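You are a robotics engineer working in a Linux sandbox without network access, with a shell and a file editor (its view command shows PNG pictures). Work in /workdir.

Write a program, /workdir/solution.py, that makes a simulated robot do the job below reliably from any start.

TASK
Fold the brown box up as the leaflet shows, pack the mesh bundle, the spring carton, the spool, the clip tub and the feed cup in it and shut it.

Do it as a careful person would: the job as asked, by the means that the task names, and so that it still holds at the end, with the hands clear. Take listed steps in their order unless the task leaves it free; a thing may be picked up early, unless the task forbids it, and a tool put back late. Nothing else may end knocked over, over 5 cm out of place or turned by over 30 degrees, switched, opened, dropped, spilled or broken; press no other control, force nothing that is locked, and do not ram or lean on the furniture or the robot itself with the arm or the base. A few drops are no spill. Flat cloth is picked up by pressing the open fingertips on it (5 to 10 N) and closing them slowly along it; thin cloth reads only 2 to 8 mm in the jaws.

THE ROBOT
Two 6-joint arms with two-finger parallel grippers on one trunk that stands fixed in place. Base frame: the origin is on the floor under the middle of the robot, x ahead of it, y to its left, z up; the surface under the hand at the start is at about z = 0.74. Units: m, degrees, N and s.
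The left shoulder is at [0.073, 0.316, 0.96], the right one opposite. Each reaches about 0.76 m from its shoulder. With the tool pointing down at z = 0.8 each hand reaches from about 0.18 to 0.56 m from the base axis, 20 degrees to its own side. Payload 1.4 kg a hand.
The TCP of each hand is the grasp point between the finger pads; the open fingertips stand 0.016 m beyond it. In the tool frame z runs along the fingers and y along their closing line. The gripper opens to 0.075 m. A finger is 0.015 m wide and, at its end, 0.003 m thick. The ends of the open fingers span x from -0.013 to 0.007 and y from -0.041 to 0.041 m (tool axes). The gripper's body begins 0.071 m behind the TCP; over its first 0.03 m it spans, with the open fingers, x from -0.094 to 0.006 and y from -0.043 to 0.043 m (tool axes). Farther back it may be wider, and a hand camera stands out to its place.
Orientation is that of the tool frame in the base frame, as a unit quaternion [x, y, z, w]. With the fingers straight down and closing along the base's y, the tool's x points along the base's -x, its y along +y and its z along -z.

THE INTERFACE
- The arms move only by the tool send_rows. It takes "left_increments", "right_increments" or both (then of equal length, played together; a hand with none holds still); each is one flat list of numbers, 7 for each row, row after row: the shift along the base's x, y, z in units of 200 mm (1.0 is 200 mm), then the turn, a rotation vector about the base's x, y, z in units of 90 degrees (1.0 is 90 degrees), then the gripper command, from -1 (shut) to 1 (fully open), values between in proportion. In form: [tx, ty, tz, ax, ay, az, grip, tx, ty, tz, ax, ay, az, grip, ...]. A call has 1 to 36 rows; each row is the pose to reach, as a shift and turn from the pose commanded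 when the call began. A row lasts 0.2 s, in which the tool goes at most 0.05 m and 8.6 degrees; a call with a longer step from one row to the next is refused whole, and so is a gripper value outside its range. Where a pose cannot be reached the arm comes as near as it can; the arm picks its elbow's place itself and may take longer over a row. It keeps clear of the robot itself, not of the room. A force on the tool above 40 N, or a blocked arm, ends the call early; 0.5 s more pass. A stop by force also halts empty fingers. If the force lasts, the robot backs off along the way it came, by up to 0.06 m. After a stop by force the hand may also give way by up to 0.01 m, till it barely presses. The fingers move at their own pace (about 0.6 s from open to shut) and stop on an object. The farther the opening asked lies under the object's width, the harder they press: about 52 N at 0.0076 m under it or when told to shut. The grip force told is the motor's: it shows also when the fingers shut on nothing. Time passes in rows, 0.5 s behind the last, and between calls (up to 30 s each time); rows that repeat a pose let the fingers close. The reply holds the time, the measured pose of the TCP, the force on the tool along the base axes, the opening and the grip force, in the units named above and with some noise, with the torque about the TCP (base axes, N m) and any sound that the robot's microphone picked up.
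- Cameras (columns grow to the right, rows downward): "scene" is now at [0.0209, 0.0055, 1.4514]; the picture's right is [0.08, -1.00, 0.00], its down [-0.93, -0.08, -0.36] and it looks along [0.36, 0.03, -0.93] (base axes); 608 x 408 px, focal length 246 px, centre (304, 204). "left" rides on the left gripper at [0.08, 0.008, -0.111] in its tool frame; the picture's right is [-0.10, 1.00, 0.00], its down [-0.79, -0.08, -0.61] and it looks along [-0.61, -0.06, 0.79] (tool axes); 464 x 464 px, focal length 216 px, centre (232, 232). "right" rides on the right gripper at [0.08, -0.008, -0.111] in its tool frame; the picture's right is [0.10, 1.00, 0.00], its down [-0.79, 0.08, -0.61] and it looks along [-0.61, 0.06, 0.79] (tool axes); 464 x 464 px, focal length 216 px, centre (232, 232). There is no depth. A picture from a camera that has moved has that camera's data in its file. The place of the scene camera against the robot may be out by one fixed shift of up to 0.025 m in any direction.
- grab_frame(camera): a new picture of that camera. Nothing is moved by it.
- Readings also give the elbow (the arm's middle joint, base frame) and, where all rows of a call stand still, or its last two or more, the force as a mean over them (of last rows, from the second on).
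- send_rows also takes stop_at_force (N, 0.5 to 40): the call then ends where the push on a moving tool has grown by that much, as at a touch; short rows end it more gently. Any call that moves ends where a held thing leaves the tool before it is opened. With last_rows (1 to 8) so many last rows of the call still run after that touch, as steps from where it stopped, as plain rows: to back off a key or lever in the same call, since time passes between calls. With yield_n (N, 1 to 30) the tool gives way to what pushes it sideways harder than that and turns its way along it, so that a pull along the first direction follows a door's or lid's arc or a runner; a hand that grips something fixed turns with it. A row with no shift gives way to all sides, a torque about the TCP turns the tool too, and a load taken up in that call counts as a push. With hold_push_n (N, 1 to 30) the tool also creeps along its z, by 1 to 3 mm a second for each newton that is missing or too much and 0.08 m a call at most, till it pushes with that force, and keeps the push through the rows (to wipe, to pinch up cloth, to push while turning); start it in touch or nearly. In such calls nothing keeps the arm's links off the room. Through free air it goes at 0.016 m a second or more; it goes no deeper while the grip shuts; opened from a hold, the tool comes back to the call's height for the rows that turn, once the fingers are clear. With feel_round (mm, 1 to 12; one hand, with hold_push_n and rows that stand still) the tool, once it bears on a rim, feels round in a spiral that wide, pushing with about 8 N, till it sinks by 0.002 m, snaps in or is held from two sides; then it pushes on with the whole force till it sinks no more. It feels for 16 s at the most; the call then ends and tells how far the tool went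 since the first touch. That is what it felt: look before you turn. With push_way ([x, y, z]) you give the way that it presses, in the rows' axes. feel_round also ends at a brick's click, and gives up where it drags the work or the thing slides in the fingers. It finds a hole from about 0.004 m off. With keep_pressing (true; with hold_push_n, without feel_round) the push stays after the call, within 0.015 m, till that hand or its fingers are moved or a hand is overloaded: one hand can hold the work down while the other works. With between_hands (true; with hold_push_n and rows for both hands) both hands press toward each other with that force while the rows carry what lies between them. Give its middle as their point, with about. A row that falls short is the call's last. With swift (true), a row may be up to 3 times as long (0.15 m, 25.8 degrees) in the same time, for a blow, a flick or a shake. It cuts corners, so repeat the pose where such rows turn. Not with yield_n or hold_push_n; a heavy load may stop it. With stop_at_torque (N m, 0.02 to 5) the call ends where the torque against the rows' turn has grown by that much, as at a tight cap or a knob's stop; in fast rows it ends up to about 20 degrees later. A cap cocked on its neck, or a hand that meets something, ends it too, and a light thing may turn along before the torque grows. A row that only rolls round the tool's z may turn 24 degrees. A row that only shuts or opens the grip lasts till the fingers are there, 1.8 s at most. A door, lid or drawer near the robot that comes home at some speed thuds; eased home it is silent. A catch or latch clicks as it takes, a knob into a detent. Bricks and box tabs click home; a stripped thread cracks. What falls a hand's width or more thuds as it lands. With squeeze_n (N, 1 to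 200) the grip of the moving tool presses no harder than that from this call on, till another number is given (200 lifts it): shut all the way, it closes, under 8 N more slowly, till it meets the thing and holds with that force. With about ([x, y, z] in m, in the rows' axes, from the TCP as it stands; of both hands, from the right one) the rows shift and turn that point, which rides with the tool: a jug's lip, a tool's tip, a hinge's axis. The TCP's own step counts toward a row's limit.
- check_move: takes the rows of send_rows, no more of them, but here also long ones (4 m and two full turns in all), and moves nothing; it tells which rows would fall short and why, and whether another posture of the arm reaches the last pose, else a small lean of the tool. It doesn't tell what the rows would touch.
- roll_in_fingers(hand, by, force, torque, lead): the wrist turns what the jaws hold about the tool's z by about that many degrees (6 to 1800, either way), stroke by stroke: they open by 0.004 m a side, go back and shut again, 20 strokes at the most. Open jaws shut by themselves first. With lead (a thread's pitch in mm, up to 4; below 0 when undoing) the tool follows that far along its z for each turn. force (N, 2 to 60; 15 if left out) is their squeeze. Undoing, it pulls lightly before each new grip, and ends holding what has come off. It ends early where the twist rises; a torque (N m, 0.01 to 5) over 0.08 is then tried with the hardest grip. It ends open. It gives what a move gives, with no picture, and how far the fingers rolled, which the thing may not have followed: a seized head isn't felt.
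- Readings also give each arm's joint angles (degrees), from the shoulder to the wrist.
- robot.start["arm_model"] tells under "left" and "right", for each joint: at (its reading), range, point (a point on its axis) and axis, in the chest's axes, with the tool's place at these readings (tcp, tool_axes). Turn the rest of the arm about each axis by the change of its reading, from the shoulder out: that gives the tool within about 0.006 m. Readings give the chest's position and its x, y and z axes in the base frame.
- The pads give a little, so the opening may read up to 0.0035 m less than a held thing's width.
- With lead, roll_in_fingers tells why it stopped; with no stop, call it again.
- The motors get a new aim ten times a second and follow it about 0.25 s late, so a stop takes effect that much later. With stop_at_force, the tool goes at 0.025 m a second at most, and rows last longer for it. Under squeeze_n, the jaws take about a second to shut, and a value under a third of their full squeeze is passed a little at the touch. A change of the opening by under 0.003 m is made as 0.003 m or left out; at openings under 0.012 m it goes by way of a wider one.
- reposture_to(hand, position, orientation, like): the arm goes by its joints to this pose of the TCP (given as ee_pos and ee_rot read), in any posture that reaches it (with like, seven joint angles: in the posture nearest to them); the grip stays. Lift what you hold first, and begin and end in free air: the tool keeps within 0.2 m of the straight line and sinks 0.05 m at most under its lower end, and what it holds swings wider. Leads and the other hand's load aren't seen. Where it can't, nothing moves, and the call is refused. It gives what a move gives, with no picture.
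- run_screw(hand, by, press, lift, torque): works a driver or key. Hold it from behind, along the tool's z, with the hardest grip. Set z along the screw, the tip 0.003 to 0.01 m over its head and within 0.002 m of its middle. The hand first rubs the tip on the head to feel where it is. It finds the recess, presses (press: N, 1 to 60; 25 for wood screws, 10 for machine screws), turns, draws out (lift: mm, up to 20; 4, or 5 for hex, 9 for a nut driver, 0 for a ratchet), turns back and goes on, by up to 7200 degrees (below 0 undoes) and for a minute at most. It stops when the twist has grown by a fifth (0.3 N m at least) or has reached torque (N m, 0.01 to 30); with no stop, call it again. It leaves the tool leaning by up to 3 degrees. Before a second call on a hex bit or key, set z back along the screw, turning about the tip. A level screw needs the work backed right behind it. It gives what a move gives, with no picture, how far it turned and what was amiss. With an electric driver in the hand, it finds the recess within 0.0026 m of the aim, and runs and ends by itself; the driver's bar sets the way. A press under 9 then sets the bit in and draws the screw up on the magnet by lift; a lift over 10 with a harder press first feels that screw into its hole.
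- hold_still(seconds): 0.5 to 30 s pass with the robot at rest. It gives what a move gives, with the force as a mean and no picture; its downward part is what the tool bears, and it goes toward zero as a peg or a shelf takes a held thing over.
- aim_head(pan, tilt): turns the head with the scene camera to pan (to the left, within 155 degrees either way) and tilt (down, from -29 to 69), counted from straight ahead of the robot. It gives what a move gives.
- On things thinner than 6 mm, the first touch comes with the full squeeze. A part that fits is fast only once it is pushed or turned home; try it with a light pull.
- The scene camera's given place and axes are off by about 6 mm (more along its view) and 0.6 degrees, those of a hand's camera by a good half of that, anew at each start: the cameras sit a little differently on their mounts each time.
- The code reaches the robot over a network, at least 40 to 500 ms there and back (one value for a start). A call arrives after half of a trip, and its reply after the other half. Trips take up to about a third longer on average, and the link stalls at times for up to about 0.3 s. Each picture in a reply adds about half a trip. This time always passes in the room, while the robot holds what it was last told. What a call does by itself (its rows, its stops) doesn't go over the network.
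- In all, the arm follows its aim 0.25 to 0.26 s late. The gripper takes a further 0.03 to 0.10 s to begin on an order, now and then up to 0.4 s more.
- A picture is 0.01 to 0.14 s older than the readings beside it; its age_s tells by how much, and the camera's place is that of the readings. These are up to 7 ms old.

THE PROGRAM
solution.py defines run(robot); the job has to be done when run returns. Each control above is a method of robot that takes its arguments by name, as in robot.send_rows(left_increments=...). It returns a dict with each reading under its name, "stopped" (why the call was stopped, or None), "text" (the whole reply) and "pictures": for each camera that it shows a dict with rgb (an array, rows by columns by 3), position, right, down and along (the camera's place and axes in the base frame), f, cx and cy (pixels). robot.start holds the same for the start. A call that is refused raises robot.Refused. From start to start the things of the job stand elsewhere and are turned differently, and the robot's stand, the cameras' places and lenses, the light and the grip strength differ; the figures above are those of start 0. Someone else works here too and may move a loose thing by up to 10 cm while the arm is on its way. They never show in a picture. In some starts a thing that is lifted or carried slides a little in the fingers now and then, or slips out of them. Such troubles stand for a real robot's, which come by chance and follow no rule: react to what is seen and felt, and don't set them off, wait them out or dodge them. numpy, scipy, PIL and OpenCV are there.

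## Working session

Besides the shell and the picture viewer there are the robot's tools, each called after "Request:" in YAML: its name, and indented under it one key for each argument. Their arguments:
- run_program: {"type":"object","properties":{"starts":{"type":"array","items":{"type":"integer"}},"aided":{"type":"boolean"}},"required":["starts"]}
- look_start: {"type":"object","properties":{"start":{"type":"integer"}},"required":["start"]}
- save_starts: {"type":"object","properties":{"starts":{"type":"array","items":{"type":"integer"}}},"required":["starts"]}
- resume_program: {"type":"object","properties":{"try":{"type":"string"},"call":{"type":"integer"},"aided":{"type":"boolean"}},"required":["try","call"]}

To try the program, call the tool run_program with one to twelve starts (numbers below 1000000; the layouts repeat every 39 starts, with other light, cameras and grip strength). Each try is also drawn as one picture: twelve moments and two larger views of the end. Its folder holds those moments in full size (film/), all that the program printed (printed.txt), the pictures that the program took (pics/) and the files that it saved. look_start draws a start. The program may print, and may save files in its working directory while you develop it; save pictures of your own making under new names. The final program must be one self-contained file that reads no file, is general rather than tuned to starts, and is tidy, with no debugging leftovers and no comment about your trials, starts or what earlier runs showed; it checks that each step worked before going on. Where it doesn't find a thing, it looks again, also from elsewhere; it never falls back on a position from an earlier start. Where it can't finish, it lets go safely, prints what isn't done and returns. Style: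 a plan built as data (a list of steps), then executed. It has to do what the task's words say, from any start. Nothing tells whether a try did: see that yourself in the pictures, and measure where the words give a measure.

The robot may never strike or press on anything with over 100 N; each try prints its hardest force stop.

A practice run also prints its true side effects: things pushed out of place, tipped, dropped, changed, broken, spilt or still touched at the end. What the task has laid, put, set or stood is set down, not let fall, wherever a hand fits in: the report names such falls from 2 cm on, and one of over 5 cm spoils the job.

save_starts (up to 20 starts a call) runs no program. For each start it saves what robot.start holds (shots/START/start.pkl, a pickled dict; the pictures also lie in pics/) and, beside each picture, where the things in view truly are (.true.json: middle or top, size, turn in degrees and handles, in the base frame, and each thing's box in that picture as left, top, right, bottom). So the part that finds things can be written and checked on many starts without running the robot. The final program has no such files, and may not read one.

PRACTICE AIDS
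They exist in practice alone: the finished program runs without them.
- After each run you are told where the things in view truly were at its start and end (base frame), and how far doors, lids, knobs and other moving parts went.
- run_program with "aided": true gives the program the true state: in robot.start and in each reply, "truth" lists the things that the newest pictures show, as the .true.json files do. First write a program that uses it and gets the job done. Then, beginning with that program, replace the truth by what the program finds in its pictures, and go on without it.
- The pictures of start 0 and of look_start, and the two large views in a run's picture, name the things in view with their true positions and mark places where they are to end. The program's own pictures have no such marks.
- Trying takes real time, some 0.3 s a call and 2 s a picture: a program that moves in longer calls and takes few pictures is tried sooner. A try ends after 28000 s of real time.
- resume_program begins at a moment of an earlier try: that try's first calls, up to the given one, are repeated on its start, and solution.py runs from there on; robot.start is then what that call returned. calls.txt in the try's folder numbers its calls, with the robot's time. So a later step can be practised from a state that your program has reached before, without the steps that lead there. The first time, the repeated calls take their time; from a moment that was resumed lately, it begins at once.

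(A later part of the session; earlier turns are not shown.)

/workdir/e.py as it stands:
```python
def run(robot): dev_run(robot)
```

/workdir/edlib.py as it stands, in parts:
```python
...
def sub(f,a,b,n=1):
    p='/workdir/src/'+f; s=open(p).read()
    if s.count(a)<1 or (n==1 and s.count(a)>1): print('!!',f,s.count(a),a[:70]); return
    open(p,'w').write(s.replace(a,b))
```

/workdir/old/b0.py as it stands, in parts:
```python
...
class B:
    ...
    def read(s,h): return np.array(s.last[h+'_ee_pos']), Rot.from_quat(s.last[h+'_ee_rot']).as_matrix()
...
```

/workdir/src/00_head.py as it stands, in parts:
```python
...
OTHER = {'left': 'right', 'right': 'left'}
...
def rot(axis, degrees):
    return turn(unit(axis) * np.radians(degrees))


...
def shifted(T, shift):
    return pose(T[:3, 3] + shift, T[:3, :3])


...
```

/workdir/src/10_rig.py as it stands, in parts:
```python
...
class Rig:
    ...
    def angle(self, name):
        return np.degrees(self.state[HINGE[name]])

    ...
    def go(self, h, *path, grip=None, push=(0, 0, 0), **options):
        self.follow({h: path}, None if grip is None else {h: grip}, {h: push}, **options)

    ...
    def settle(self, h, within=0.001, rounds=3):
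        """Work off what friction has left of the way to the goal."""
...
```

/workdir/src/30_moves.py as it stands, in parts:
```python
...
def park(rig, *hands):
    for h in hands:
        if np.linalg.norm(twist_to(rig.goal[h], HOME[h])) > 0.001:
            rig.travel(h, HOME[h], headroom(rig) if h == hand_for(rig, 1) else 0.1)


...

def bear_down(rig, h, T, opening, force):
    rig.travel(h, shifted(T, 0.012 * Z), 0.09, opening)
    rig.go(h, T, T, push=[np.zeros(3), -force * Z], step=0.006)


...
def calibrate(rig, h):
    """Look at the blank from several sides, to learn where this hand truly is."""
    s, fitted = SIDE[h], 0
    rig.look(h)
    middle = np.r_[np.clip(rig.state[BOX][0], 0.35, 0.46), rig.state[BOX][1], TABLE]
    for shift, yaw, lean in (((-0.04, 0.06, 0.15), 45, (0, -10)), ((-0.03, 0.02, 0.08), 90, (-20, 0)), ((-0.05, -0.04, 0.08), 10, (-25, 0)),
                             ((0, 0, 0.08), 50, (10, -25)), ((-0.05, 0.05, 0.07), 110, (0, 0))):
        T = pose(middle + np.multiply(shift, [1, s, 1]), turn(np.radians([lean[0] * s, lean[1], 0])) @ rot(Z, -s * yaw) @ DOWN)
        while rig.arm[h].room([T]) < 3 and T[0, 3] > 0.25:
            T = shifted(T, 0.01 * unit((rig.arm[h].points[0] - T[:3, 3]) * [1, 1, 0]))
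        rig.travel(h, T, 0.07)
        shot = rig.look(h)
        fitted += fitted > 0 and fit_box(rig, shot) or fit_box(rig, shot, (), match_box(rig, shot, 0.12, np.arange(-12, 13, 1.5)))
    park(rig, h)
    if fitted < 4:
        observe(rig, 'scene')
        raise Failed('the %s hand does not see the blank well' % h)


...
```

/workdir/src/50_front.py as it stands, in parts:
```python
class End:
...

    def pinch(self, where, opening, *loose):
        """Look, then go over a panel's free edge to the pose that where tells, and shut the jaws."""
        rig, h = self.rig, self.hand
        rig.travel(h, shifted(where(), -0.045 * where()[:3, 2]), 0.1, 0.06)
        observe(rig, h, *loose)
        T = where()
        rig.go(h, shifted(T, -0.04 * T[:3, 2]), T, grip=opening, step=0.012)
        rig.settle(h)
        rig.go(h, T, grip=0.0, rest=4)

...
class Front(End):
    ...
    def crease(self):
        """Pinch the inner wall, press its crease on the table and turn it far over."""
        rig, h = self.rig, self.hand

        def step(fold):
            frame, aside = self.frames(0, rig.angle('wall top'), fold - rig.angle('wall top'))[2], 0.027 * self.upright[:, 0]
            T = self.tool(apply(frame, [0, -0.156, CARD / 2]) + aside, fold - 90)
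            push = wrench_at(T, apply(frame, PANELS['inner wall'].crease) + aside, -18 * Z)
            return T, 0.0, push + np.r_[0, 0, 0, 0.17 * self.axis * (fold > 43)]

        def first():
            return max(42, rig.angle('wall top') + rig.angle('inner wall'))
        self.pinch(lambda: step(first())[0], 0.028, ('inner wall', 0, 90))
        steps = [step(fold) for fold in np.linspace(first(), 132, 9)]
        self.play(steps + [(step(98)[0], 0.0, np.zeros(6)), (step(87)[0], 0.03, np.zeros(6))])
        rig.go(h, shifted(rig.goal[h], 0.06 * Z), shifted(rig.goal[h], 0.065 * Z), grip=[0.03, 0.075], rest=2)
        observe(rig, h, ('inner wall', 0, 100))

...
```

```bash
cd /workdir && cat src/60_lid.py src/70_plan.py src/dev.py; cat s.sh g.sh v.py m.py edlib.py off.py mk.sh
```

```text
class Lid(End):
    def __init__(self, rig):
        super().__init__(rig, 1, ('back wall', 'lid', 'lid flap'))

    def lift(self):
        """Pinch the flap and lift the lid by it, far enough to start the back wall's crease."""
        rig, h = self.rig, self.hand

        def at(rise):
            lid = min(0.4 * rise, 11)
            return self.tool(apply(self.frames(rise - lid, lid, rig.angle('lid flap'))[2], [0, 0.305, CARD / 2]),
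                             rise + rig.angle('lid flap') - 90 - min(3, 0.1 * rise))
        self.pinch(lambda: at(rig.angle('back wall') + rig.angle('lid')), 0.03)
        path = [at(rise) for rise in np.linspace(rig.angle('back wall') + rig.angle('lid'), 44, 9)]
        path = [T for T in path if rig.arm[h].room([T]) > 0]
        rig.go(h, *path[1:], push=[1.5 * -T[:3, 2] for T in path[1:]], step=0.015, rest=2, loose=True)
        rig.go(h, *path[-2:2:-1], step=0.015, rest=0, loose=True)
        rig.go(h, path[3], grip=0.03, rest=3, loose=True)
        withdraw(rig, h, 0.05)

    def behind(self, wall, lid, along, lean):
        """The shut fingers on the lid's outer face, so far from its crease."""
        return self.tool(apply(self.frames(wall, lid, 90)[1], [0, 0.1297 + along, -0.003]), lean)

    def push_up(self):
        """Get under the lid's end. Tells the way on from there till the back wall stands."""
        rig, first = self.rig, self.rig.angle('back wall') - 4
        path = [self.behind(wall, np.interp(wall, [first, 90], [rig.angle('lid'), 4]), 0.14, np.interp(wall, [40, 90], [-60, -50]))
                for wall in np.linspace(max(2, first), 90, 10)]
        rig.travel(self.hand, shifted(path[0], 0.04 * self.out), headroom(rig), 0.0)
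        rig.go(self.hand, path[0], step=0.012)
        return path[1:]

    def stand(self):
        path = self.push_up() + [self.behind(90, 10, 0.14, -48)]
        self.rig.go(self.hand, *path, step=0.02, rest=2)
        self.rig.go(self.hand, *path[-2:0:-1], shifted(path[1], 0.05 * self.out), step=0.02)

    def shut(self):
        """Pin the front wall, bring the lid over, tuck its flap in and press it home."""
        rig, h, other = self.rig, self.hand, OTHER[self.hand]

        def finger(y, z):
            return tool_at(apply(rig.box(), [0, y, z]), leaning(rig, -1, 38))
        rig.travel(other, finger(-0.083, 0.075), 0.1, 0.0)
        observe(rig, other)
        rig.go(other, finger(-0.0825, 0.054), step=0.012)
        rig.settle(other)
        rig.go(other, *[finger(-0.0825, 0.046)] * 2, push=[np.zeros(3), -16 * Z], step=0.004)
        if apply(rig.tool(other), TIP)[2] < TABLE + 0.034:
            raise Failed('the finger missed the front wall')
        path = self.push_up() + [self.behind(90, lid, np.interp(lid, [0, 45, 76], [0.14, 0.135, 0.115]), np.interp(lid, [0, 76], [-50, -40]))
                                 for lid in np.linspace(10, 70, 10)]
        rig.force_along(h, path, 0.0, TIP, most=4)
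        rig.go(other, rig.goal[other], finger(-0.09, 0.058), step=0.01)
        rig.go(h, self.behind(90, 78, 0.115, -40), push=-3 * Z, step=0.005)
        rig.go(other, finger(-0.068, 0.056), step=0.004)
        rig.go(h, self.behind(90, 83, 0.115, -40), push=-4 * Z, step=0.005)
        rig.go(other, finger(-0.11, 0.07), step=0.01)
        for force in (4, 10):
            rig.go(h, self.behind(90, 90, 0.115, -40), push=-force * Z, step=0.005)
        sunk = apply(rig.tool(h), TIP)[2] < TABLE + 0.051
        rig.go(h, rig.goal[h], shifted(rig.goal[h], 0.02 * Z), step=0.006)
        rig.go(h, *(path[-6::-3] if not sunk else [shifted(rig.goal[h], 0.06 * Z)]))
        rig.expect({'back wall': 90, 'lid': 91} if sunk else {'back wall': 45, 'lid': 40})


def raise_back(rig):
    """Crease the back wall and leave it and the lid half raised."""
    lid = Lid(rig)
    hold_base(rig, -0.03, 25, 18)
    for act in (Lid.lift, Lid.lift, Lid.stand):
        if rig.angle('back wall') + 0.8 * rig.angle('lid') < (25 if act is Lid.stand else 4):
            act(lid)
            rig.expect({'back wall': 38 if act is Lid.stand else 10})
            park(rig, lid.hand)
            rig.doubt([HINGE['lid']], 0.1)
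            observe(rig, 'scene', ('back wall', 0, 60))
    withdraw(rig, OTHER[lid.hand])
    if rig.angle('back wall') < 25:
        raise Failed('the back wall stays down')


def shut_lid(rig):
    park(rig, *HANDS)
    Lid(rig).shut()
    park(rig, *HANDS)
    observe(rig, 'scene', ('back wall', 20, 92), ('lid', 0, 95))
    if min(rig.angle('back wall'), rig.angle('lid')) < 86:
        raise Failed('the lid is not down')


# ---------------------------------------------------------------- the plan

PLAN = [
    ('find the blank', find_blank),
    *[('calibrate the %s hand' % h, calibrate, h) for h in HANDS],
    ('survey the table', survey),
    *[('get the %s out of the way' % name, put_aside, name) for name in THINGS],
    ('square the blank', slide_box, work_place),
    ('start the inner wall\'s crease', break_inner_crease),
    *[('fold the %s up' % name, fold_panel, name, 83, 153) for name in ('far side', 'near side')],
    ('square the blank', slide_box, work_place),
    ('turn the front ears in', fold_ears, 'front', 77, 160, 0.008),
    ('crease the inner wall', crease_inner_wall),
    *[('straighten the %s' % name, straighten_side, name) for name in ('far side', 'near side')],
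    ('raise the front wall', raise_front),
    ('roll the inner wall over and lock its tabs', lock_front),
    ('square the box', slide_box, work_place),
    ('turn the back ears in', fold_ears, 'back', 85, 165, 0.026),
    *[('fold the %s' % name, fold_panel, name, 83, 165) for name in ('far lid wing', 'near lid wing', 'lid flap')],
    ('bring the box between the hands', slide_box, packing_place),
    ('raise the back wall', raise_back),
    *[('pack the %s' % name, pack, name) for name in BERTHS],
    ('shut the lid', shut_lid)]
TRIES = 4


def let_go(rig):
    """Free both hands from whatever they touch and take them out of the way."""
    for h in sorted(HANDS, key=lambda h: rig.push[h].any()):
        if rig.goal[h][2, 3] < TABLE + 0.2:
            opening = min(0.075, rig.width(h) + 0.025) if rig.reply[h + '_grasp_force'] > 3 and rig.width(h) > 0.0015 else rig.width(h)
            rig.go(h, rig.goal[h], grip=opening, squeeze_n=200, rest=2, loose=True)
            rig.go(h, shifted(rig.goal[h], 0.06 * Z), step=0.015, loose=True)
    park(rig, *HANDS)


def execute(rig, plan):
    for k, (text, action, *arguments) in enumerate(plan):
        for attempt in range(TRIES):
            try:
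                if attempt:
                    let_go(rig)
                    if rig.places:
                        observe(rig, 'scene')
                action(rig, *arguments)
                break
            except (Failed, rig.robot.Refused) as trouble:
                print('%s: %s' % (text, trouble))
        else:
            let_go(rig)
            print('Not done: ' + '; '.join(step[0] for step in plan[k:]))
            return


def run(robot):
    execute(Rig(robot), PLAN)


import pickle, sys, os, time, glob, traceback
np.set_printoptions(precision=1, suppress=True, linewidth=200)
TRACE = False; RESCUE = True; DUMP = True
_LOG = open('log.txt', 'w')
def log(*a):
    __import__('builtins').print(*a, file=_LOG, flush=True)
def print(*a):
    log('  PRINT', *a)
def short(k): return ''.join(w[0] for w in k.split()).upper() if k != 'lid flap' else 'FL'
class Counted:
    def __init__(s, robot, n=0): s._r = robot; s.n = n; s.truth = {}; s.start = robot.start; s.Refused = robot.Refused; s.t = 0; s.pics = 0
    def __getattr__(s, k):
        f = getattr(s._r, k)
        def g(**kw):
            s.n += 1; s.pics += k == 'grab_frame'
            r = f(**kw); s.t = r.get('time_s', s.t)
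            if 'truth' in r: s.truth = {t['name'].replace('brown box ', ''): t for t in r['truth']}
            extra = [l for l in r['text'].split('\n') if not l.startswith(('left_', 'right_', 'chest', 'head', 'time_s', 'stops so far', 'left joints allow', 'you aimed', 'right joints allow'))]
            if extra and k != 'grab_frame': log('   !', s.n, k, str(extra)[:170], '|', str(r.get('stopped'))[:40])
            return r
        return g
def save(rig, tag):
    pickle.dump(({k: v for k, v in rig.__dict__.items() if k not in ('arm', 'robot', 'tracker')}, {h: a.__dict__ for h, a in rig.arm.items()}, rig.robot.n), open(f'cp_{tag}.pkl', 'wb'))
def revive(d, arms):
    rig = Rig.__new__(Rig); rig.__dict__.update(d); rig.arm = {}
    for h in HANDS: rig.arm[h] = Arm.__new__(Arm); rig.arm[h].__dict__.update(arms[h])
    return rig
def load(robot, run, tag):
    d, arms, n = pickle.load(open(sorted(glob.glob(f'/workdir/runs/{run}*/cp_{tag}.pkl'))[-1], 'rb'))
    rig = revive(d, arms); rig.robot = Counted(robot, n)
    return rig
def true_state(T):
    a, b = [], []
    for k in ('front wall', 'back wall', 'left side', 'right side'):
        if k in T: a.append(PANELS[k].crease[:2]); b.append(T[k]['pivot'][:2])
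    P = None
    if 'brown box' in T:
        a.append([0, 0]); b.append(T['brown box']['centre'][:2]); a = np.array(a) @ [1, 1j]; b = np.array(b) @ [1, 1j]
        yaw = np.angle(((b - b.mean()) * np.conj(a - a.mean())).sum() + 0.01 * np.exp(1j * np.radians(T['brown box']['yaw'])))
        c = b.mean() - a.mean() * np.exp(1j * yaw); P = np.array([c.real, c.imag, yaw])
    return P, {k: t['now'] for k, t in T.items() if 'now' in t}
def dump(rig, shot, kind, *args):
    if DUMP: pickle.dump(({k: v for k, v in rig.__dict__.items() if k not in ('arm', 'robot', 'tracker')}, {h: a.__dict__ for h, a in rig.arm.items()},
                     shot.name, shot.picture, *args, rig.robot.truth), open(f'{kind}_{rig.robot.n:04d}.pkl', 'wb'))
_fit = fit_box
def fit_box(rig, shot, loose=(), start=None):
    dump(rig, shot, 'ob' if start is None or not os.path.exists(f'ob_{rig.robot.n:04d}.pkl') else 'oc', loose, start)
    ok = _fit(rig, shot, loose, start); P, ang = true_state(rig.robot.truth); names = [n for n, _, _ in loose]
    off = '' if P is None else ' '.join(f'{v:.0f}' for v in np.r_[(rig.state[BOX] - P)[:2] * 1000]) + f' {(np.degrees(rig.state[32] - P[2]) + 180) % 360 - 180:.1f}'
    rig.told = getattr(rig, 'told', {})
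    show = [k for k in HINGE if k in names or k in ang and (abs(ang[k] - rig.angle(k)) > 3.5 or abs(ang[k] - rig.told.get(k, 0)) > 2.5)]
    rig.told.update({k: ang[k] for k in show if k in ang})
    log(f'  {rig.robot.n} {shot.name[0]}', '' if ok else 'NOFIT', *rig.quality, f'({rig.state[30]*1000:.0f} {rig.state[31]*1000:.0f} {np.degrees(rig.state[32]):.0f})', f'e[{off}]',
        *[f'{short(k)}={rig.angle(k):.0f}' + (f'/{ang[k]:.0f}' if k in ang else '') for k in show])
    if RESCUE:
        for k in ang:
            if abs(ang[k] - rig.angle(k)) > 6: rig.expect({k: ang[k]})
    return ok
_look = Rig.look
def look(rig, name):
    pic = rig.robot.grab_frame(camera=name)['pictures'][name]; shot = Shot(rig, name, pic); shot.picture = pic
    return shot
Rig.look = look
_find = find_thing
def find_thing(rig, shot, thing, centre, reach, floor=0.0):
    p, q = _find(rig, shot, thing, centre, reach, floor)
    if reach > 0.04:
        if reach < 0.2: dump(rig, shot, 'th', thing.name, (centre, reach, floor))
        t = rig.robot.truth.get(thing.name)
        log(f'  {rig.robot.n} {shot.name[0]} {thing.name[:6]} q{q:.2f}', np.round(p[:2] * 1000).astype(int), '' if t is None else f"e{np.round((p[:2] - t['centre'][:2]) * 1000).astype(int)}" + ('' if thing.round else f" {(np.degrees(p[2]) - t['yaw'] + 90) % 180 - 90:.0f}") + (f" tilt {t['tilt']}" if t.get('tilt') else ''))
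    return p, q
_table = find_table
def find_table(rig, shot):
    _table(rig, shot); log('  table', round(rig.edge * 1000), np.round(rig.leaflet * 1000).astype(int), round(work_place(rig)[0] * 1000))
_send = Rig.send
def send(rig, aims, grips, **kw):
    try: _send(rig, aims, grips, **kw)
    finally:
        for h in aims:
            m = twist_to(rig.read[h], aims[h][-1]); a, b = np.linalg.norm(m[:3]) * 1000, np.degrees(np.linalg.norm(m[3:]))
            if a > 122 or b > 23: log(f'   lag {rig.robot.n} {a:.0f} {b:.0f}', np.round(np.linalg.norm(rig.force(h))))
        if TRACE:
            for h in aims: trace(rig, h)
Rig.send = send
def trace(rig, h, tag=''):
    g = rig.width(h); T = inv(rig.box()) @ rig.tool(h); _, ang = true_state(rig.robot.truth)
    a, b = (apply(T, TIP + [0, s * g / 2, 0]) * 1000 for s in (1, -1)); rig.told = getattr(rig, 'told', {})
    new = {k: v for k, v in ang.items() if abs(v - rig.told.get(k, 0)) > 1.5}; rig.told.update(new)
    log('   ', rig.robot.n, tag, h[0], a, *([b] if g > .001 else []), 'g', round(g * 1000, 1), round(rig.reply[h + '_grasp_force']), 'roll', round(np.degrees(np.arcsin(T[2, 1]))), 'F', np.round(rig.box()[:3, :3].T @ rig.force(h)).astype(int), *[f'{short(k)}={v:.0f}' for k, v in new.items()])
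def dev_run(robot, first=0, last=99, run=None):
    rig = load(robot, run, first) if run else Rig(Counted(robot))
    def wrap(k, text, action):
        def f(rig, *a):
            if getattr(rig, 'at_step', -1) != k or k == first and not hasattr(f, 'x'):
                f.x = 1; rig.at_step = k; save(rig, k); log(f'#{k} {text} @{rig.robot.n} t{rig.robot.t:.0f}')
            action(rig, *a)
        return f
    try: execute(rig, [(t, wrap(k, t, act), *a) for k, (t, act, *a) in enumerate(PLAN) if first <= k <= last])
    except Exception: log(traceback.format_exc()[-900:])
    save(rig, last + 1); log(f'#end @{rig.robot.n} t{rig.robot.t:.0f} pics {rig.robot.pics}')
#!/bin/bash
# s.sh RUN : troubles of each start
cd /workdir; for d in runs/$1*; do echo "== $d"; grep -E '^#|PRINT|Error|File' $d/log.txt | sed -E 's/; the commanded pose.*//; s/ +/ /g; s/stopped in row/row/; s/PRINT [^:]*:/ -/; s/the force on the tool passed its limit at//; s/\(the readings.*//' | cut -c1-110 | awk '/^#/{h=$0; next} {if(h)print h; h=""; print} END{print h}'; done; date +%H:%M
#!/bin/bash
# g.sh RUN START FROM TO : log between steps
cd /workdir; awk -v a="#$3" -v b="#$(( ${4:-$3} + 1 ))" '$1==a{p=1} $1==b{p=0} p' runs/$1*_start$2/log.txt | sed -E 's/ +/ /g; s/\[ /[/g; s/; the commanded pose is now the measured one//; s/\| stopped.*//; s/send_rows //; s/roll //' | cut -c1-${W:-170}
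#!/usr/bin/env python3
"""v.py RUN cols scale n... : redo fits of dumped pictures and draw them"""
import sys
exec(open('/workdir/off.py').read())
import builtins; P=builtins.print
def redo(f):
    d,arms,name,pic,loose,start,truth=pickle.load(open(f,'rb')); rig=revive(d,arms); rig.__dict__.setdefault('reply',{h+'_grip_width':rig.grip[h] for h in HANDS}); sh=Shot(rig,name,pic)
    ok=_fit(rig,sh,loose,start); return rig,sh,pic,loose,truth,ok
def draw(f,sc):
    rig,sh,pic,loose,truth,ok=redo(f); t=rig.tracker; _,ang=true_state(truth)
    im=cv2.resize(pic['rgb'][...,::-1],None,fx=sc,fy=sc,interpolation=cv2.INTER_CUBIC)
    cv2.drawContours(im,cv2.findContours(cv2.resize(sh.own,None,fx=sc,fy=sc).astype('u1'),cv2.RETR_LIST,cv2.CHAIN_APPROX_SIMPLE)[0],-1,(255,255,255),1)
    if hasattr(t,'last'):
        panel,pix,bare,fits,free,near=t.last
        for p,b,g,fr,n in zip(pix,bare,fits,free,near):
            cv2.circle(im,tuple(np.round((p+.5)*sc-.5).astype(int)),1,(0,255,0) if g else (255,255,0) if n and not b else (255,0,255) if not b else (0,0,255) if fr else (255,0,0),-1)
    if sh.name!='scene': im=im[::-1,::-1].copy()
    txt=f"{f[-8:-4]} {ok} {rig.quality} "+' '.join(f"{short(n)}={np.degrees(t.folds[NAMES.index(n)-1]):.0f}/{ang.get(n,-99):.0f}" for n,_,_ in loose)
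    cv2.putText(im,txt.replace('np.int64','').replace('np.float64',''),(3,14),0,0.45,(0,255,255),1); return im
if __name__=='__main__':
    run=sorted(glob.glob(f'/workdir/runs/{sys.argv[1]}*'))[-1]; cols=int(sys.argv[2]); sc=float(sys.argv[3])
    ims=[draw(f'{run}/ob_{int(n):04d}.pkl',sc) for n in sys.argv[4:]]
    H=max(i.shape[0] for i in ims);W=max(i.shape[1] for i in ims)
    o=np.zeros((H*(-(-len(ims)//cols)),W*min(cols,len(ims)),3),np.uint8)
    for k,i in enumerate(ims): o[H*(k//cols):H*(k//cols)+i.shape[0],W*(k%cols):W*(k%cols)+i.shape[1]]=i
    cv2.imwrite('/workdir/pics/m.png',o)
#!/usr/bin/env python3
"""m.py RUN cols scale name... : montage of a run's pictures (hand pictures turned 180)"""
import sys,glob,cv2,numpy as np
run=sorted(glob.glob(f'/workdir/runs/{sys.argv[1]}*'))[-1]; cols=int(sys.argv[2]); sc=float(sys.argv[3])
fs=[]
for n in sys.argv[4:]:
    crop=None
    if '@' in n: n,c=n.split('@'); crop=[int(x) for x in c.split(',')]
    fs+=[(f,crop) for f in sorted(glob.glob(f'{run}/pics/{n}*.png')) or sorted(glob.glob(f'{run}/{n}*.png')) or sorted(glob.glob(f'{run}/{n}*.jpg'))]
ims=[]
for f,c in fs:
    im=cv2.imread(f)
    if im.shape[:2]==(464,464): im=im[::-1,::-1]
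    if c: im=im[c[1]:c[3],c[0]:c[2]]
    im=cv2.resize(im,None,fx=sc,fy=sc,interpolation=cv2.INTER_CUBIC if sc>1 else cv2.INTER_AREA)
    cv2.putText(im,f.split('/')[-1][:-4],(3,14),0,0.5,(0,255,255),1); ims.append(im)
H=max(i.shape[0] for i in ims);W=max(i.shape[1] for i in ims)
o=np.zeros((H*(-(-len(ims)//cols)),W*min(cols,len(ims)),3),np.uint8)
for k,i in enumerate(ims): o[H*(k//cols):H*(k//cols)+i.shape[0],W*(k%cols):W*(k%cols)+i.shape[1]]=i
cv2.imwrite('/workdir/pics/m.png',o);print(o.shape)
import sys
def sub(f,a,b,n=1):
    p='/workdir/src/'+f; s=open(p).read()
    if s.count(a)<1 or (n==1 and s.count(a)>1): print('!!',f,s.count(a),a[:70]); return
    open(p,'w').write(s.replace(a,b))
import os; os.makedirs('/tmp/o',exist_ok=True); os.chdir('/tmp/o')
src=open('/workdir/solution.py').read(); exec(src)
class R0: start=None; Refused=Exception
#!/bin/bash
cd /workdir; cat src/[0-9]*.py src/dev.py $1 > solution.py; python3 -m py_compile solution.py
```

```bash
cd /workdir && ./g.sh 098 0 9 15 | head -120; echo ======; ./g.sh 098 4 15 18 | head -70
```

```text
#9 square the blank @79 t161
 82 l 119 0.86 (384 140 185) e[4 5 0.9]
 89 l 123 0.96 (389 113 182) e[5 4 0.8]
#10 start the inner wall's crease @89 t184
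 91 l 120 0.83 (387 114 182) e[2 6 0.8] IW=0/-0
 105 l 130 0.84 (386 117 182) e[2 5 0.9] IW=9/13
 119 l 123 0.83 (386 119 182) e[2 5 1.1] IW=24/24
#11 fold the far side up @119 t260
 121 l 132 0.92 (388 120 182) e[4 6 1.2] LS=-2/0
 135 l 130 0.92 (391 121 182) e[5 6 1.2] LS=1/3
 149 l 119 0.91 (393 121 182) e[4 6 1.2] LS=14/16
 162 l 118 0.91 (394 122 182) e[4 6 1.3] LS=27/28
 173 l 117 0.95 (399 122 181) e[5 6 1.0] LS=47/46
 ! 177 ['stopped in row 21 (left hand): the held thing left the tool'] 
 184 l 100 0.96 (391 121 182) e[6 6 0.6] LS=71/71
 195 l 103 0.97 (393 121 181) e[5 6 0.5] LS=78/78
 lag 202 120 23 19.0
 206 l 101 0.96 (395 121 181) e[5 6 0.4] LS=81/81
#12 fold the near side up @206 t476
 208 l 106 0.86 (394 118 182) e[4 4 0.9] LS=85/81
 217 l 114 0.87 (394 108 181) e[5 3 0.9] LS=85/81
 219 l 120 0.89 (394 108 181) e[5 3 1.1] RS=3/0
 233 l 117 0.92 (392 108 181) e[4 4 1.3] RS=21/18
 247 l 111 0.9 (391 109 182) e[3 4 1.0] RS=34/32
 258 l 102 0.91 (390 109 182) e[4 4 1.2] RS=76/75
 269 l 102 0.93 (387 108 182) e[4 3 1.1] RS=83/81 RFE=0/-5 RBE=0/-5
#13 square the blank @269 t629
#14 turn the front ears in @269 t629
 274 l 59 0.82 (388 110 182) e[5 5 0.8] LFE=3/-1
 290 l 96 0.84 (387 110 182) e[4 5 1.2] LFE=90/89
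 292 l 109 0.97 (385 109 182) e[1 4 1.2] RFE=-5/-5
 308 l 106 0.94 (384 109 182) e[1 4 1.1] RFE=85/84
#15 crease the inner wall @309 t699
 313 l 199 0.81 (381 108 182) e[-2 3 1.0] IW=23/24
 331 l 146 0.84 (384 105 182) e[1 5 0.8] IW=11/16
 PRINT crease the inner wall: the inner wall springs back
 339 s 333 0.99 (385 106 182) e[1 5 1.0] RS=75/74
 343 l 194 0.8 (383 104 182) e[-1 3 1.0] IW=14/16
 361 l 145 0.86 (384 106 182) e[1 4 0.9] IW=11/15
 PRINT crease the inner wall: the inner wall springs back
 369 s 332 0.99 (385 106 182) e[1 4 1.0]
 373 l 194 0.8 (383 105 182) e[-1 3 1.0] IW=14/15
 391 l 144 0.85 (385 106 182) e[1 4 0.9] IW=10/15
 PRINT crease the inner wall: the inner wall springs back
 399 s 332 0.98 (384 106 182) e[1 4 0.9]
 403 l 193 0.82 (383 105 182) e[-1 2 1.0] IW=13/15
 421 l 141 0.85 (385 107 182) e[1 4 0.9] IW=10/15
 PRINT crease the inner wall: the inner wall springs back
 PRINT Not done: crease the inner wall; straighten the far side; straighten the near side; raise the front wall; the inner wall over and lock its tabs; square the box; tu
#end @428 t950 pics 59
======
#15 crease the inner wall @368 t769
 372 r 192 0.79 (371 -120 -5) e[-3 -14 -0.7] IW=22/22
 390 r 157 0.89 (372 -120 -5) e[-2 -13 -0.7] IW=68/67
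#16 straighten the far side @391 t810
 394 r 97 0.87 (372 -121 -5) e[-2 -15 -0.8] RS=75/73
 405 r 91 0.89 (374 -122 -5) e[-3 -15 -0.8] RS=82/81
#17 straighten the near side @405 t839
 407 r 103 0.84 (372 -120 -5) e[-4 -14 -1.2] LS=74/71
 418 r 95 0.85 (370 -119 -5) e[-4 -13 -1.1] LS=83/80
#18 raise the front wall @418 t861
 ! 419 ['left hand out of reach, approached as far as the arm can: row 27 (row 27: the arm would meet the other arm; short by 0.019 m and 3.0 degrees)'] | None
 PRINT raise the front wall: out of reach
 ! 421 ['left hand out of reach, approached as far as the arm can: row 4 (row 4: the arm would meet the other arm; short by 0.006 m and 0.0 degrees)'] | None
 PRINT raise the front wall: out of reach
 ! 423 ['left hand out of reach, approached as far as the arm can: row 1 (row 1: the arm would meet the other arm; short by 0.02 m and 1.0 degrees)'] | None
 PRINT raise the front wall: out of reach
 ! 425 ['left hand out of reach, approached as far as the arm can: row 1 (row 1: the arm would meet the other arm; short by 0.022 m and 1.0 degrees)'] | None
 PRINT raise the front wall: out of reach
 ! 427 ['left hand out of reach, approached as far as the arm can: row 1 (row 1: the arm would meet the other arm; short by 0.021 m and 1.0 degrees)'] | None
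^^^^^^^^^^^^^^^^^^^^^^^^^^^^^^^^^^^^^^^^^^^^^^^^^^^^^^^^^^^^^^^^^^^^^^^^^^^^^^^^^^^^^^^^^^^^^
 File "solution.py", line 1761, in execute
 let_go(rig)
 ~~~~~~^^^^^
 File "solution.py", line 1744, in let_go
 rig.go(h, shifted(rig.goal[h], 0.06 * Z), step=0.015, loose=True)
 ~~~~~~^^^^^^^^^^^^^^^^^^^^^^^^^^^^^^^^^^^^^^^^^^^^^^^^^^^^^^^^^^^
 File "solution.py", line 448, in go
 self.follow({h: path}, None if grip is None else {h: grip}, {h: push}, **options)
 ~~~~~~~~~~~^^^^^^^^^^^^^^^^^^^^^^^^^^^^^^^^^^^^^^^^^^^^^^^^^^^^^^^^^^^^^^^^^^^^^^
 File "solution.py", line 445, in follow
 self.send(aims, widths, **options)
 ~~~~~~~~~^^^^^^^^^^^^^^^^^^^^^^^^^
 File "solution.py", line 1846, in send
 try: _send(rig, aims, grips, **kw)
 ~~~~~^^^^^^^^^^^^^^^^^^^^^^^^
 File "solution.py", line 389, in send
 raise Failed(stopped)
<run_path>.Failed: out of reach

#end @427 t877 pics 63
```

```bash
cd /workdir && printf "TRACE=True\ndef run(robot): dev_run(robot, 15, 15, '098_start0')\nTRIES=1\n" > e.py && ./mk.sh e.py; ./g.sh 098 4 9 9; ./g.sh 098 14 9 9
```

```text
#9 square the blank @95 t173
 98 l 61 0.77 (287 -71 -5) e[2 -12 -1.2]
 ! 101 ['stopped in row 12 (left hand): the force on the tool passed its limit at 40 N (the readings are from after the stop)'] 
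 PRINT square the blank: stopped in row 12 (left hand): the force on the tool passed its limit at 40 N (the readings are from after the stop)
 108 s 209 0.99 (291 -73 -5) e[-1 -10 -0.8]
 111 l 63 0.82 (293 -74 -5) e[1 -11 -1.0]
 ! 114 ['stopped in row 10 (left hand): the force on the tool passed its limit at 40 N (the readings are from after the stop)'] 
 PRINT square the blank: stopped in row 10 (left hand): the force on the tool passed its limit at 40 N (the readings are from after the stop)
 121 s 212 0.99 (304 -81 -4) e[-5 -7 -1.1]
 124 l 63 0.83 (311 -84 -4) e[1 -10 -1.1]
 133 l 144 0.89 (364 -114 -2) e[-0 -9 -1.2]
#9 square the blank @115 t228
 118 l 148 0.95 (516 55 191) e[8 -2 -0.3]
 126 l 111 0.84 (423 111 184) e[6 -1 -0.5]
 PRINT square the blank: the box did not follow
 130 s 224 0.98 (423 112 184) e[5 -1 -0.5]
 132 l 119 0.92 (424 112 184) e[7 -1 -0.5]
 141 l 127 0.84 (424 113 -176) e[7 -2 -0.5]
 PRINT square the blank: the box did not follow
 145 s 224 0.98 (423 113 -176) e[6 -1 -0.2]
 147 l 119 0.84 (424 114 -176) e[7 -1 -0.4]
 156 l 125 0.84 (424 112 183) e[7 -1 -0.4]
 PRINT square the blank: the box did not follow
 160 s 222 0.98 (424 112 183) e[6 -1 -0.4]
 162 l 119 0.84 (425 113 183) e[7 -0 -0.4]
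 171 l 126 0.84 (425 111 183) e[7 -1 -0.2]
 PRINT square the blank: the box did not follow
 PRINT Not done: square the blank; start the inner wall's crease; fold the far side up; fold the near side up; square the blank; turn the front ears in; crease the inner 
#end @174 t365 pics 42
```

Request:
resume_program:
  try: "098_start0"
  call: 309
  aided: true

```text
start 0: the program ran to its end; ended at 761 s after 29 calls; force stops 0; side effects: none; picture: runs/099_start0/film.png
truly, at the start (base frame, m): brown box middle [0.38, 0.136, 0.741], turned -176.0 degrees; mesh bundle middle [0.323, 0.534, 0.75], turned 56.0 degrees; brown box inside top [0.38, 0.134, 0.743], turned -176.0 degrees; spring carton middle [0.298, -0.258, 0.753], turned 9.0 degrees; spool middle [0.361, 0.371, 0.752], turned 5.0 degrees; clip tub middle [0.489, 0.439, 0.754], turned 139.0 degrees; feed cup middle [0.405, -0.374, 0.755], turned 1.0 degrees; brown box right back ear middle [0.275, 0.021, 0.741], turned to 0.0 degrees (shut 90.0, open 0.0); brown box right lid wing middle [0.291, -0.085, 0.741], turned to 0.0 degrees (shut 90.0, open 0.0); brown box back wall middle [0.387, 0.028, 0.741], turned to -0.0 degrees (shut 90.0, open 0.0); brown box lid middle [0.394, -0.075, 0.741], turned to 0.0 degrees (shut 90.0, open 0.0); brown box right side middle [0.267, 0.128, 0.741], turned to 0.0 degrees (shut 90.0, open 0.0); brown box lid flap middle [0.401, -0.173, 0.741], turned to 0.0 degrees (shut 90.0, open 0.0); brown box left lid wing middle [0.498, -0.071, 0.741], turned to 0.0 degrees (shut 90.0, open 0.0); brown box left back ear middle [0.5, 0.036, 0.741], turned to 0.0 degrees (shut 90.0, open 0.0); brown box right front ear middle [0.26, 0.238, 0.741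], turned to -0.0 degrees (shut 90.0, open 0.0)
truly, at the end (base frame, m): brown box middle [0.383, 0.105, 0.742], turned -179.0 degrees; mesh bundle middle [0.323, 0.534, 0.75], turned 56.0 degrees; brown box inside top [0.383, 0.103, 0.743], turned -179.0 degrees; spring carton middle [0.483, -0.392, 0.753], turned -1.0 degrees; spool middle [0.437, 0.384, 0.752], turned -10.0 degrees; clip tub middle [0.489, 0.439, 0.754], turned 139.0 degrees; feed cup middle [0.376, -0.401, 0.755], turned 16.0 degrees; brown box inner wall middle [0.38, 0.261, 0.747], turned to 15.8 degrees (shut 90.0, open 0.0); brown box right front ear middle [0.31, 0.19, 0.77], turned to 83.7 degrees (shut 90.0, open 0.0); brown box wall top middle [0.381, 0.238, 0.741], turned to 0.0 degrees (shut 90.0, open 0.0); brown box front wall middle [0.381, 0.213, 0.742], turned to -0.0 degrees (shut 90.0, open 0.0); brown box lid flap middle [0.389, -0.205, 0.742], turned to 0.1 degrees (shut 90.0, open 0.0); brown box left front ear middle [0.45, 0.189, 0.767], turned to 89.3 degrees (shut 90.0, open 0.0); brown box right side middle [0.286, 0.103, 0.762], turned to 73.9 degrees (shut 90.0, open 0.0); brown box right lid wing middle [0.283, -0.111, 0.742], turned to 0.2 degrees (shut 90.0, open 0.0)
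truly, parts that move: brown box right back ear turns from 90 (shut) to 0 (open) degrees: 0 at the start, -23.2 to 0.4 on the way, -5.4 at the end; brown box right lid wing turns from 90 (shut) to 0 (open) degrees: 0 at the start, 0 to 0.2 on the way, 0.2 at the end; brown box back wall turns from 90 (shut) to 0 (open) degrees: -0 at the start, -0.1 to 0.2 on the way, -0 at the end; brown box lid turns from 90 (shut) to 0 (open) degrees: 0 at the start, -0.1 to 0.9 on the way, 0 at the end; brown box right side turns from 90 (shut) to 0 (open) degrees: 0 at the start, 0 to 144.7 on the way, 73.9 at the end; brown box lid flap turns from 90 (shut) to 0 (open) degrees: 0 at the start, 0 to 0.1 on the way, 0.1 at the end; brown box left lid wing turns from 90 (shut) to 0 (open) degrees: 0 at the start, 0 to 0.2 on the way, 0.2 at the end; brown box left back ear turns from 90 (shut) to 0 (open) degrees: 0 at the start, -14.3 to 1.3 on the way, 1.1 at the end
```

```bash
cd /workdir && ./g.sh 099 0 15 15
```

```text
#15 crease the inner wall @309 t0
 310 r [0.8 218.7 12. ] g 0.0 38 35 F [0 1 1]
 311 r [2.2 221. -1.3] g 0.0 38 34 F [2 1 23]
 312 l [28.1 -203.6 23.4] [27.9 -163.4 68.1] g 60.1 0 -48 F [0 0 2]
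 313 l 193 0.78 (381 108 182) e[-2 2 1.0] IW=23/24
 314 l [26.2 -175.6 2.7] [26.2 -155.8 22.9] g 28.3 2 -46 F [1 -7 4] IW=9 WT=-5 FW=-4
 315 l [26.1 -174.9 2.6] [26. -155.1 22.8] g 28.3 1 -46 F [2 -11 7]
 316 l [26.5 -173.4 2.5] [26.2 -153.5 22.7] g 28.3 2 -45 F [3 -16 9]
 317 l [33.5 -132.9 5.7] [33.7 -115.2 27.5] g 28.1 0 -51 F [0 0 3] WT=-1 IW=18 FW=-0
 318 l [32.7 -142.9 12.4] g 0.0 40 -49 F [0 -1 0]
 319 l [29.7 -153.1 -1.3] g 0.0 40 -45 F [0 1 14] IW=7 WT=-5 FW=-2
 320 l [29.3 -154.9 -0.2] g 0.0 40 -33 F [-3 2 7]
 321 l [29. -154. 0.5] g 0.0 40 -22 F [-3 1 7]
 322 l [28.7 -152.2 1.4] g 0.0 40 -10 F [-5 0 3]
 323 l [28.9 -150.1 2.8] g 0.0 40 0 F [4 -3 3] IW=10
 324 l [28.6 -143.6 3. ] g 0.0 40 11 F [2 -4 5] WT=-3
 325 l [28.2 -136.5 2.2] g 0.0 40 20 F [4 -6 8] IW=15
 326 l [27.4 -135.1 1.7] g 0.0 40 32 F [4 -9 10] WT=-1 FW=0
 327 l [28.8 -119.3 1.7] g 0.0 40 40 F [6 -5 14] LFE=120
 328 l [28.9 -133. 20.2] g 0.0 40 8 F [-2 2 0] LFE=89
 329 l [28. -152. 19.9] [28. -122.2 21.4] g 29.9 0 -3 F [-3 2 -2]
 330 l [28.3 -175.1 83.7] [28.3 -100.3 87.5] g 74.9 0 -3 F [1 0 -1]
 331 l 147 0.84 (384 109 182) e[1 5 0.7] IW=12/16
 332 r [-0. 266.3 74.2] g 0.0 38 35 F [1 -1 -2]
 PRINT crease the inner wall: the inner wall springs back
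 333 l [30.4 -173.7 84.6] [30.3 -98.9 88.4] g 74.9 0 -3 F [0 0 -2]
 334 l [30.6 -174.2 144.5] [30.4 -99.4 148.5] g 74.9 0 -3 F [0 0 -2]
 335 r [-0.8 266.9 74.7] g 0.0 37 35 F [1 0 -2]
 336 r [-0.9 267.1 134.6] g 0.0 38 35 F [0 0 -3]
 337 l [163. -383.2 235.1] [165.7 -308.4 235.1] g 74.9 0 0 F [-2 -1 1] RS=74
 338 r [193.7 551.5 233.5] g 0.0 38 0 F [-2 1 1]
 PRINT Not done: crease the inner wall
#end @338 t760 pics 2
```

```bash
cd /workdir && python3 - <<'E'
exec(open('/workdir/edlib.py').read())
sub('50_front.py', '''    def pinch(self, where, opening, *loose):
        """Look, then go over a panel's free edge to the pose that where tells, and shut the jaws."""''', '''    def pinch(self, where, opening, *loose, dip=0):
        """Look, then go over a panel's free edge to the pose that where tells, and shut the jaws.
        The way in is flatter than the fingers by dip degrees."""''')
sub('50_front.py', '''        rig.go(h, shifted(T, -0.04 * T[:3, 2]), T, grip=opening, step=0.012)
        rig.settle(h)''', '''        outside = shifted(T, -0.04 * rot(self.axis, -dip) @ T[:3, 2])
        rig.go(h, outside, grip=opening, step=0.012)
        rig.go(h, T, step=0.012)
        rig.settle(h, 0.002, 2)''')
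sub('50_front.py', '''0.028, ('inner wall', 0, 90))
        steps''', '''0.028, ('inner wall', 0, 90), dip=min(42, 1.7 * (first() - rig.angle('inner wall'))))
        steps''')
sub('30_moves.py', '''def bear_down(rig, h, T, opening, force):
''', '''def bear_down(rig, h, T, opening, force):
    park(rig, OTHER[h])
''')
sub('45_ears.py', '''    park(rig, h)
    pin_lid''', '''    pin_lid''')
E
printf "TRACE=True\ndef run(robot): dev_run(robot, 9, 9, '098_start14')\nTRIES=1\n" > e.py && ./mk.sh e.py
```

```text
(no output)
```

Request:
resume_program:
  try: "098_start14"
  call: 115
  aided: true

```text
start 14: the program ran to its end; ended at 265 s after 14 calls; force stops 0; side effects: none; picture: runs/100_start14/film.png
truly, at the start (base frame, m): brown box middle [0.508, 0.057, 0.741], turned -169.0 degrees; mesh bundle middle [0.644, 0.272, 0.75], turned -153.0 degrees; brown box inside top [0.508, 0.056, 0.743], turned -169.0 degrees; spring carton middle [0.545, -0.431, 0.753], turned -179.0 degrees; spool middle [0.781, 0.284, 0.752], turned -92.0 degrees; clip tub middle [0.519, 0.432, 0.754], turned 72.0 degrees; feed cup middle [0.347, -0.256, 0.755], turned -164.0 degrees; brown box right front ear middle [0.376, 0.144, 0.741], turned to -0.0 degrees (shut 90.0, open 0.0); brown box right back ear middle [0.418, -0.07, 0.741], turned to 0.0 degrees (shut 90.0, open 0.0); brown box inner wall middle [0.477, 0.212, 0.741], turned to 0.0 degrees (shut 90.0, open 0.0); brown box right lid wing middle [0.448, -0.173, 0.741], turned to 0.0 degrees (shut 90.0, open 0.0); brown box wall top middle [0.482, 0.188, 0.741], turned to -0.0 degrees (shut 90.0, open 0.0); brown box front wall middle [0.487, 0.164, 0.741], turned to -0.0 degrees (shut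 90.0, open 0.0); brown box right side middle [0.397, 0.035, 0.741], turned to 0.0 degrees (shut 90.0, open 0.0); brown box back wall middle [0.529, -0.049, 0.741], turned to -0.0 degrees (shut 90.0, open 0.0); brown box lid middle [0.549, -0.15, 0.741], turned to 0.0 degrees (shut 90.0, open 0.0)
truly, at the end (base frame, m): brown box middle [0.416, 0.113, 0.741], turned -175.0 degrees; mesh bundle middle [0.411, 0.391, 0.75], turned -179.0 degrees; brown box inside top [0.417, 0.112, 0.743], turned -175.0 degrees; spring carton middle [0.416, -0.38, 0.753], turned -179.0 degrees; spool middle [0.458, 0.461, 0.752], turned -91.0 degrees; clip tub middle [0.519, 0.432, 0.754], turned 72.0 degrees; feed cup middle [0.502, -0.382, 0.755], turned -179.0 degrees; brown box right front ear middle [0.295, 0.214, 0.742], turned to 0.0 degrees (shut 90.0, open 0.0); brown box inner wall middle [0.403, 0.27, 0.742], turned to 0.0 degrees (shut 90.0, open 0.0); brown box wall top middle [0.405, 0.246, 0.742], turned to 0.0 degrees (shut 90.0, open 0.0); brown box front wall middle [0.407, 0.221, 0.742], turned to 0.1 degrees (shut 90.0, open 0.0); brown box lid flap middle [0.442, -0.196, 0.742], turned to 0.0 degrees (shut 90.0, open 0.0); brown box right lid wing middle [0.331, -0.109, 0.742], turned to 0.2 degrees (shut 90.0, open 0.0); brown box right side middle [0.304, 0.104, 0.742], turned to 0.4 degrees (shut 90.0, open 0.0)
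truly, parts that move: brown box right front ear turns from 90 (shut) to 0 (open) degrees: -0 at the start, -0 to -0 on the way, 0 at the end; brown box right back ear turns from 90 (shut) to 0 (open) degrees: 0 at the start, 0 to 0.5 on the way, 0.5 at the end; brown box inner wall turns from 90 (shut) to 0 (open) degrees: 0 at the start, 0 to 0 on the way, 0 at the end; brown box right lid wing turns from 90 (shut) to 0 (open) degrees: 0 at the start, 0 to 0.2 on the way, 0.2 at the end; brown box wall top turns from 90 (shut) to 0 (open) degrees: -0 at the start, -0 to -0 on the way, 0 at the end; brown box front wall turns from 90 (shut) to 0 (open) degrees: -0 at the start, -0 to 0.1 on the way, 0.1 at the end; brown box right side turns from 90 (shut) to 0 (open) degrees: 0 at the start, 0 to 0.4 on the way, 0.4 at the end; brown box back wall turns from 90 (shut) to 0 (open) degrees: -0 at the start, -0 to 0.1 on the way, 0.1 at the end
```

```bash
cd /workdir && ./g.sh 100 14 9 9; printf "TRACE=True\ndef run(robot): dev_run(robot, 9, 9, '098_start4')\nTRIES=1\n" > e.py && ./mk.sh e.py
```

```text
#9 square the blank @115 t0
 116 r [386.3 401.6 233.1] [400.2 474.9 233.3] g 74.6 0 0 F [-3 1 1]
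 117 l [63.4 4.9 61. ] [10.5 58.1 61.3] g 75.0 0 0 F [-1 0 2]
 118 l 149 0.94 (516 55 191) e[8 -2 -0.3]
 119 l [62.8 6.5 14.8] [9.9 59.7 14.6] g 75.0 0 0 F [-1 1 1]
 120 l [64.9 3.7 -1. ] [12.1 56.6 -1.5] g 74.7 0 0 F [-3 3 21]
 121 l [126.2 -63.4 0.2] [83.5 -3.3 7.2] g 74.1 0 -5 F [-8 6 18]
 122 l [150.2 -83.8 1.1] [109. -22.5 8.2] g 74.2 0 -5 F [-8 4 18]
 123 l [150.5 -83.8 0.9] [109.4 -22.4 7.6] g 74.2 0 -5 F [-7 3 19]
 124 l [59.6 5.8 2.2] [7. 58. 10.1] g 74.6 0 -6 F [0 1 17]
 125 l [73.1 4.6 68.9] [20.7 57.8 75.5] g 75.0 0 -5 F [0 -1 -3]
 126 l 109 0.83 (422 112 184) e[6 -1 -0.5]
 PRINT square the blank: the box did not follow
 127 l [79.6 -3.1 69.3] [31.6 54.1 76.2] g 75.0 0 -5 F [1 -1 -1]
 128 l [79.9 -3.2 130.9] [31.7 53.9 137.6] g 75.0 0 -5 F [1 0 -2]
 129 l [186.3 -390.4 235.1] [192.1 -315.6 234.9] g 75.0 0 0 F [-2 -1 1]
 PRINT Not done: square the blank
#end @129 t265 pics 2
```

Request:
resume_program:
  try: "098_start4"
  call: 95
  aided: true

```text
start 4: the program ran to its end; ended at 204 s after 12 calls; force stops 0; side effects: none; picture: runs/101_start4/film.png
truly, at the start (base frame, m): brown box middle [0.286, -0.059, 0.741], turned -4.0 degrees; mesh bundle middle [0.301, 0.34, 0.75], turned 115.0 degrees; brown box inside top [0.286, -0.058, 0.743], turned -4.0 degrees; spring carton middle [0.361, -0.518, 0.753], turned 166.0 degrees; spool middle [0.393, 0.386, 0.752], turned -105.0 degrees; clip tub middle [0.451, 0.272, 0.754], turned -94.0 degrees; feed cup middle [0.415, -0.327, 0.755], turned 109.0 degrees; brown box lid middle [0.302, 0.151, 0.741], turned to 0.0 degrees (shut 90.0, open 0.0); brown box right lid wing middle [0.405, 0.146, 0.741], turned to 0.0 degrees (shut 90.0, open 0.0); brown box lid flap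 middle [0.309, 0.25, 0.741], turned to 0.0 degrees (shut 90.0, open 0.0); brown box back wall middle [0.294, 0.049, 0.741], turned to -0.0 degrees (shut 90.0, open 0.0); brown box left lid wing middle [0.199, 0.162, 0.741], turned to 0.0 degrees (shut 90.0, open 0.0); brown box right back ear middle [0.406, 0.039, 0.741], turned to 0.0 degrees (shut 90.0, open 0.0); brown box front wall middle [0.278, -0.167, 0.741], turned to -0.0 degrees (shut 90.0, open 0.0); brown box wall top middle [0.276, -0.192, 0.741], turned to -0.0 degrees (shut 90.0, open 0.0); brown box right front ear middle [0.39, -0.178, 0.741], turned to -0.0 degrees (shut 90.0, open 0.0)
truly, at the end (base frame, m): brown box middle [0.366, -0.105, 0.741], turned -1.0 degrees; mesh bundle middle [0.484, 0.399, 0.75], turned -178.0 degrees; brown box inside top [0.366, -0.104, 0.743], turned -1.0 degrees; spring carton middle [0.361, -0.518, 0.753], turned 166.0 degrees; spool middle [0.328, 0.393, 0.752], turned -120.0 degrees; clip tub middle [0.39, 0.429, 0.754], turned -95.0 degrees; feed cup middle [0.417, -0.383, 0.755], turned 108.0 degrees; brown box back wall middle [0.369, 0.003, 0.742], turned to 0.1 degrees (shut 90.0, open 0.0); brown box left side middle [0.253, -0.102, 0.742], turned to 0.2 degrees (shut 90.0, open 0.0); brown box right side middle [0.479, -0.108, 0.742], turned to 0.5 degrees (shut 90.0, open 0.0); brown box front wall middle [0.363, -0.214, 0.742], turned to 0.0 degrees (shut 90.0, open 0.0); brown box left back ear middle [0.256, 0.005, 0.742], turned to 0.3 degrees (shut 90.0, open 0.0); brown box right back ear middle [0.481, -0.001, 0.742], turned to 0.8 degrees (shut 90.0, open 0.0); brown box wall top middle [0.362, -0.238, 0.742], turned to -0.0 degrees (shut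 90.0, open 0.0); brown box left front ear middle [0.25, -0.213, 0.742], turned to 0.1 degrees (shut 90.0, open 0.0); brown box right front ear middle [0.476, -0.218, 0.742], turned to 0.0 degrees (shut 90.0, open 0.0)
truly, parts that move: brown box lid turns from 90 (shut) to 0 (open) degrees: 0 at the start, 0 to 0 on the way, 0 at the end; brown box right lid wing turns from 90 (shut) to 0 (open) degrees: 0 at the start, 0 to 0 on the way, 0 at the end; brown box lid flap turns from 90 (shut) to 0 (open) degrees: 0 at the start, 0 to 0 on the way, 0 at the end; brown box back wall turns from 90 (shut) to 0 (open) degrees: -0 at the start, -0 to 0.1 on the way, 0.1 at the end; brown box left lid wing turns from 90 (shut) to 0 (open) degrees: 0 at the start, 0 to 0 on the way, 0 at the end; brown box right back ear turns from 90 (shut) to 0 (open) degrees: 0 at the start, 0 to 0.8 on the way, 0.8 at the end; brown box front wall turns from 90 (shut) to 0 (open) degrees: -0 at the start, -0 to 0.1 on the way, 0 at the end; brown box wall top turns from 90 (shut) to 0 (open) degrees: -0 at the start, -0 to -0 on the way, -0 at the end
```

```bash
cd /workdir && ./g.sh 101 4 9 9
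```

```text
#9 square the blank @95 t0
 96 r [-50.5 -346.9 235.3] [-44. -421.7 235.1] g 75.0 0 0 F [2 -1 1]
 97 l [22.6 2.8 59. ] [-30.4 55.9 59.3] g 75.0 0 0 F [0 1 1]
 98 l 62 0.78 (287 -71 -5) e[1 -12 -1.2]
 99 l [21.3 2.3 8.5] [-31.1 56. 9. ] g 75.0 0 0 F [-1 -1 1]
 100 l [18.9 1.9 1. ] [-32.7 55.4 3.7] g 74.4 0 -2 F [-7 3 24]
 101 l [79.7 -27. -1.1] [24.7 21.9 6.7] g 74.0 0 -6 F [-11 4 21]
 102 l [106.1 -37. -1.9] [50.7 11.8 3.5] g 74.0 0 -4 F [-11 3 22]
 103 l [106.2 -36.2 -1.9] [50.4 12.5 1.1] g 74.2 0 -2 F [-5 -3 18]
 104 l [106.8 -36.1 -1.3] [50.9 13. -0.1] g 74.4 0 -1 F [-4 -3 18]
 105 l [16.2 1.6 -1.6] [-35.5 55.7 -0.7] g 74.8 0 -1 F [2 -2 18]
 106 l [19. 4.8 64.8] [-32.6 59.2 66.2] g 75.0 0 -1 F [-1 0 -1]
 107 l 140 0.83 (365 -114 -2) e[-1 -9 -1.1]
#end @107 t204 pics 2
```

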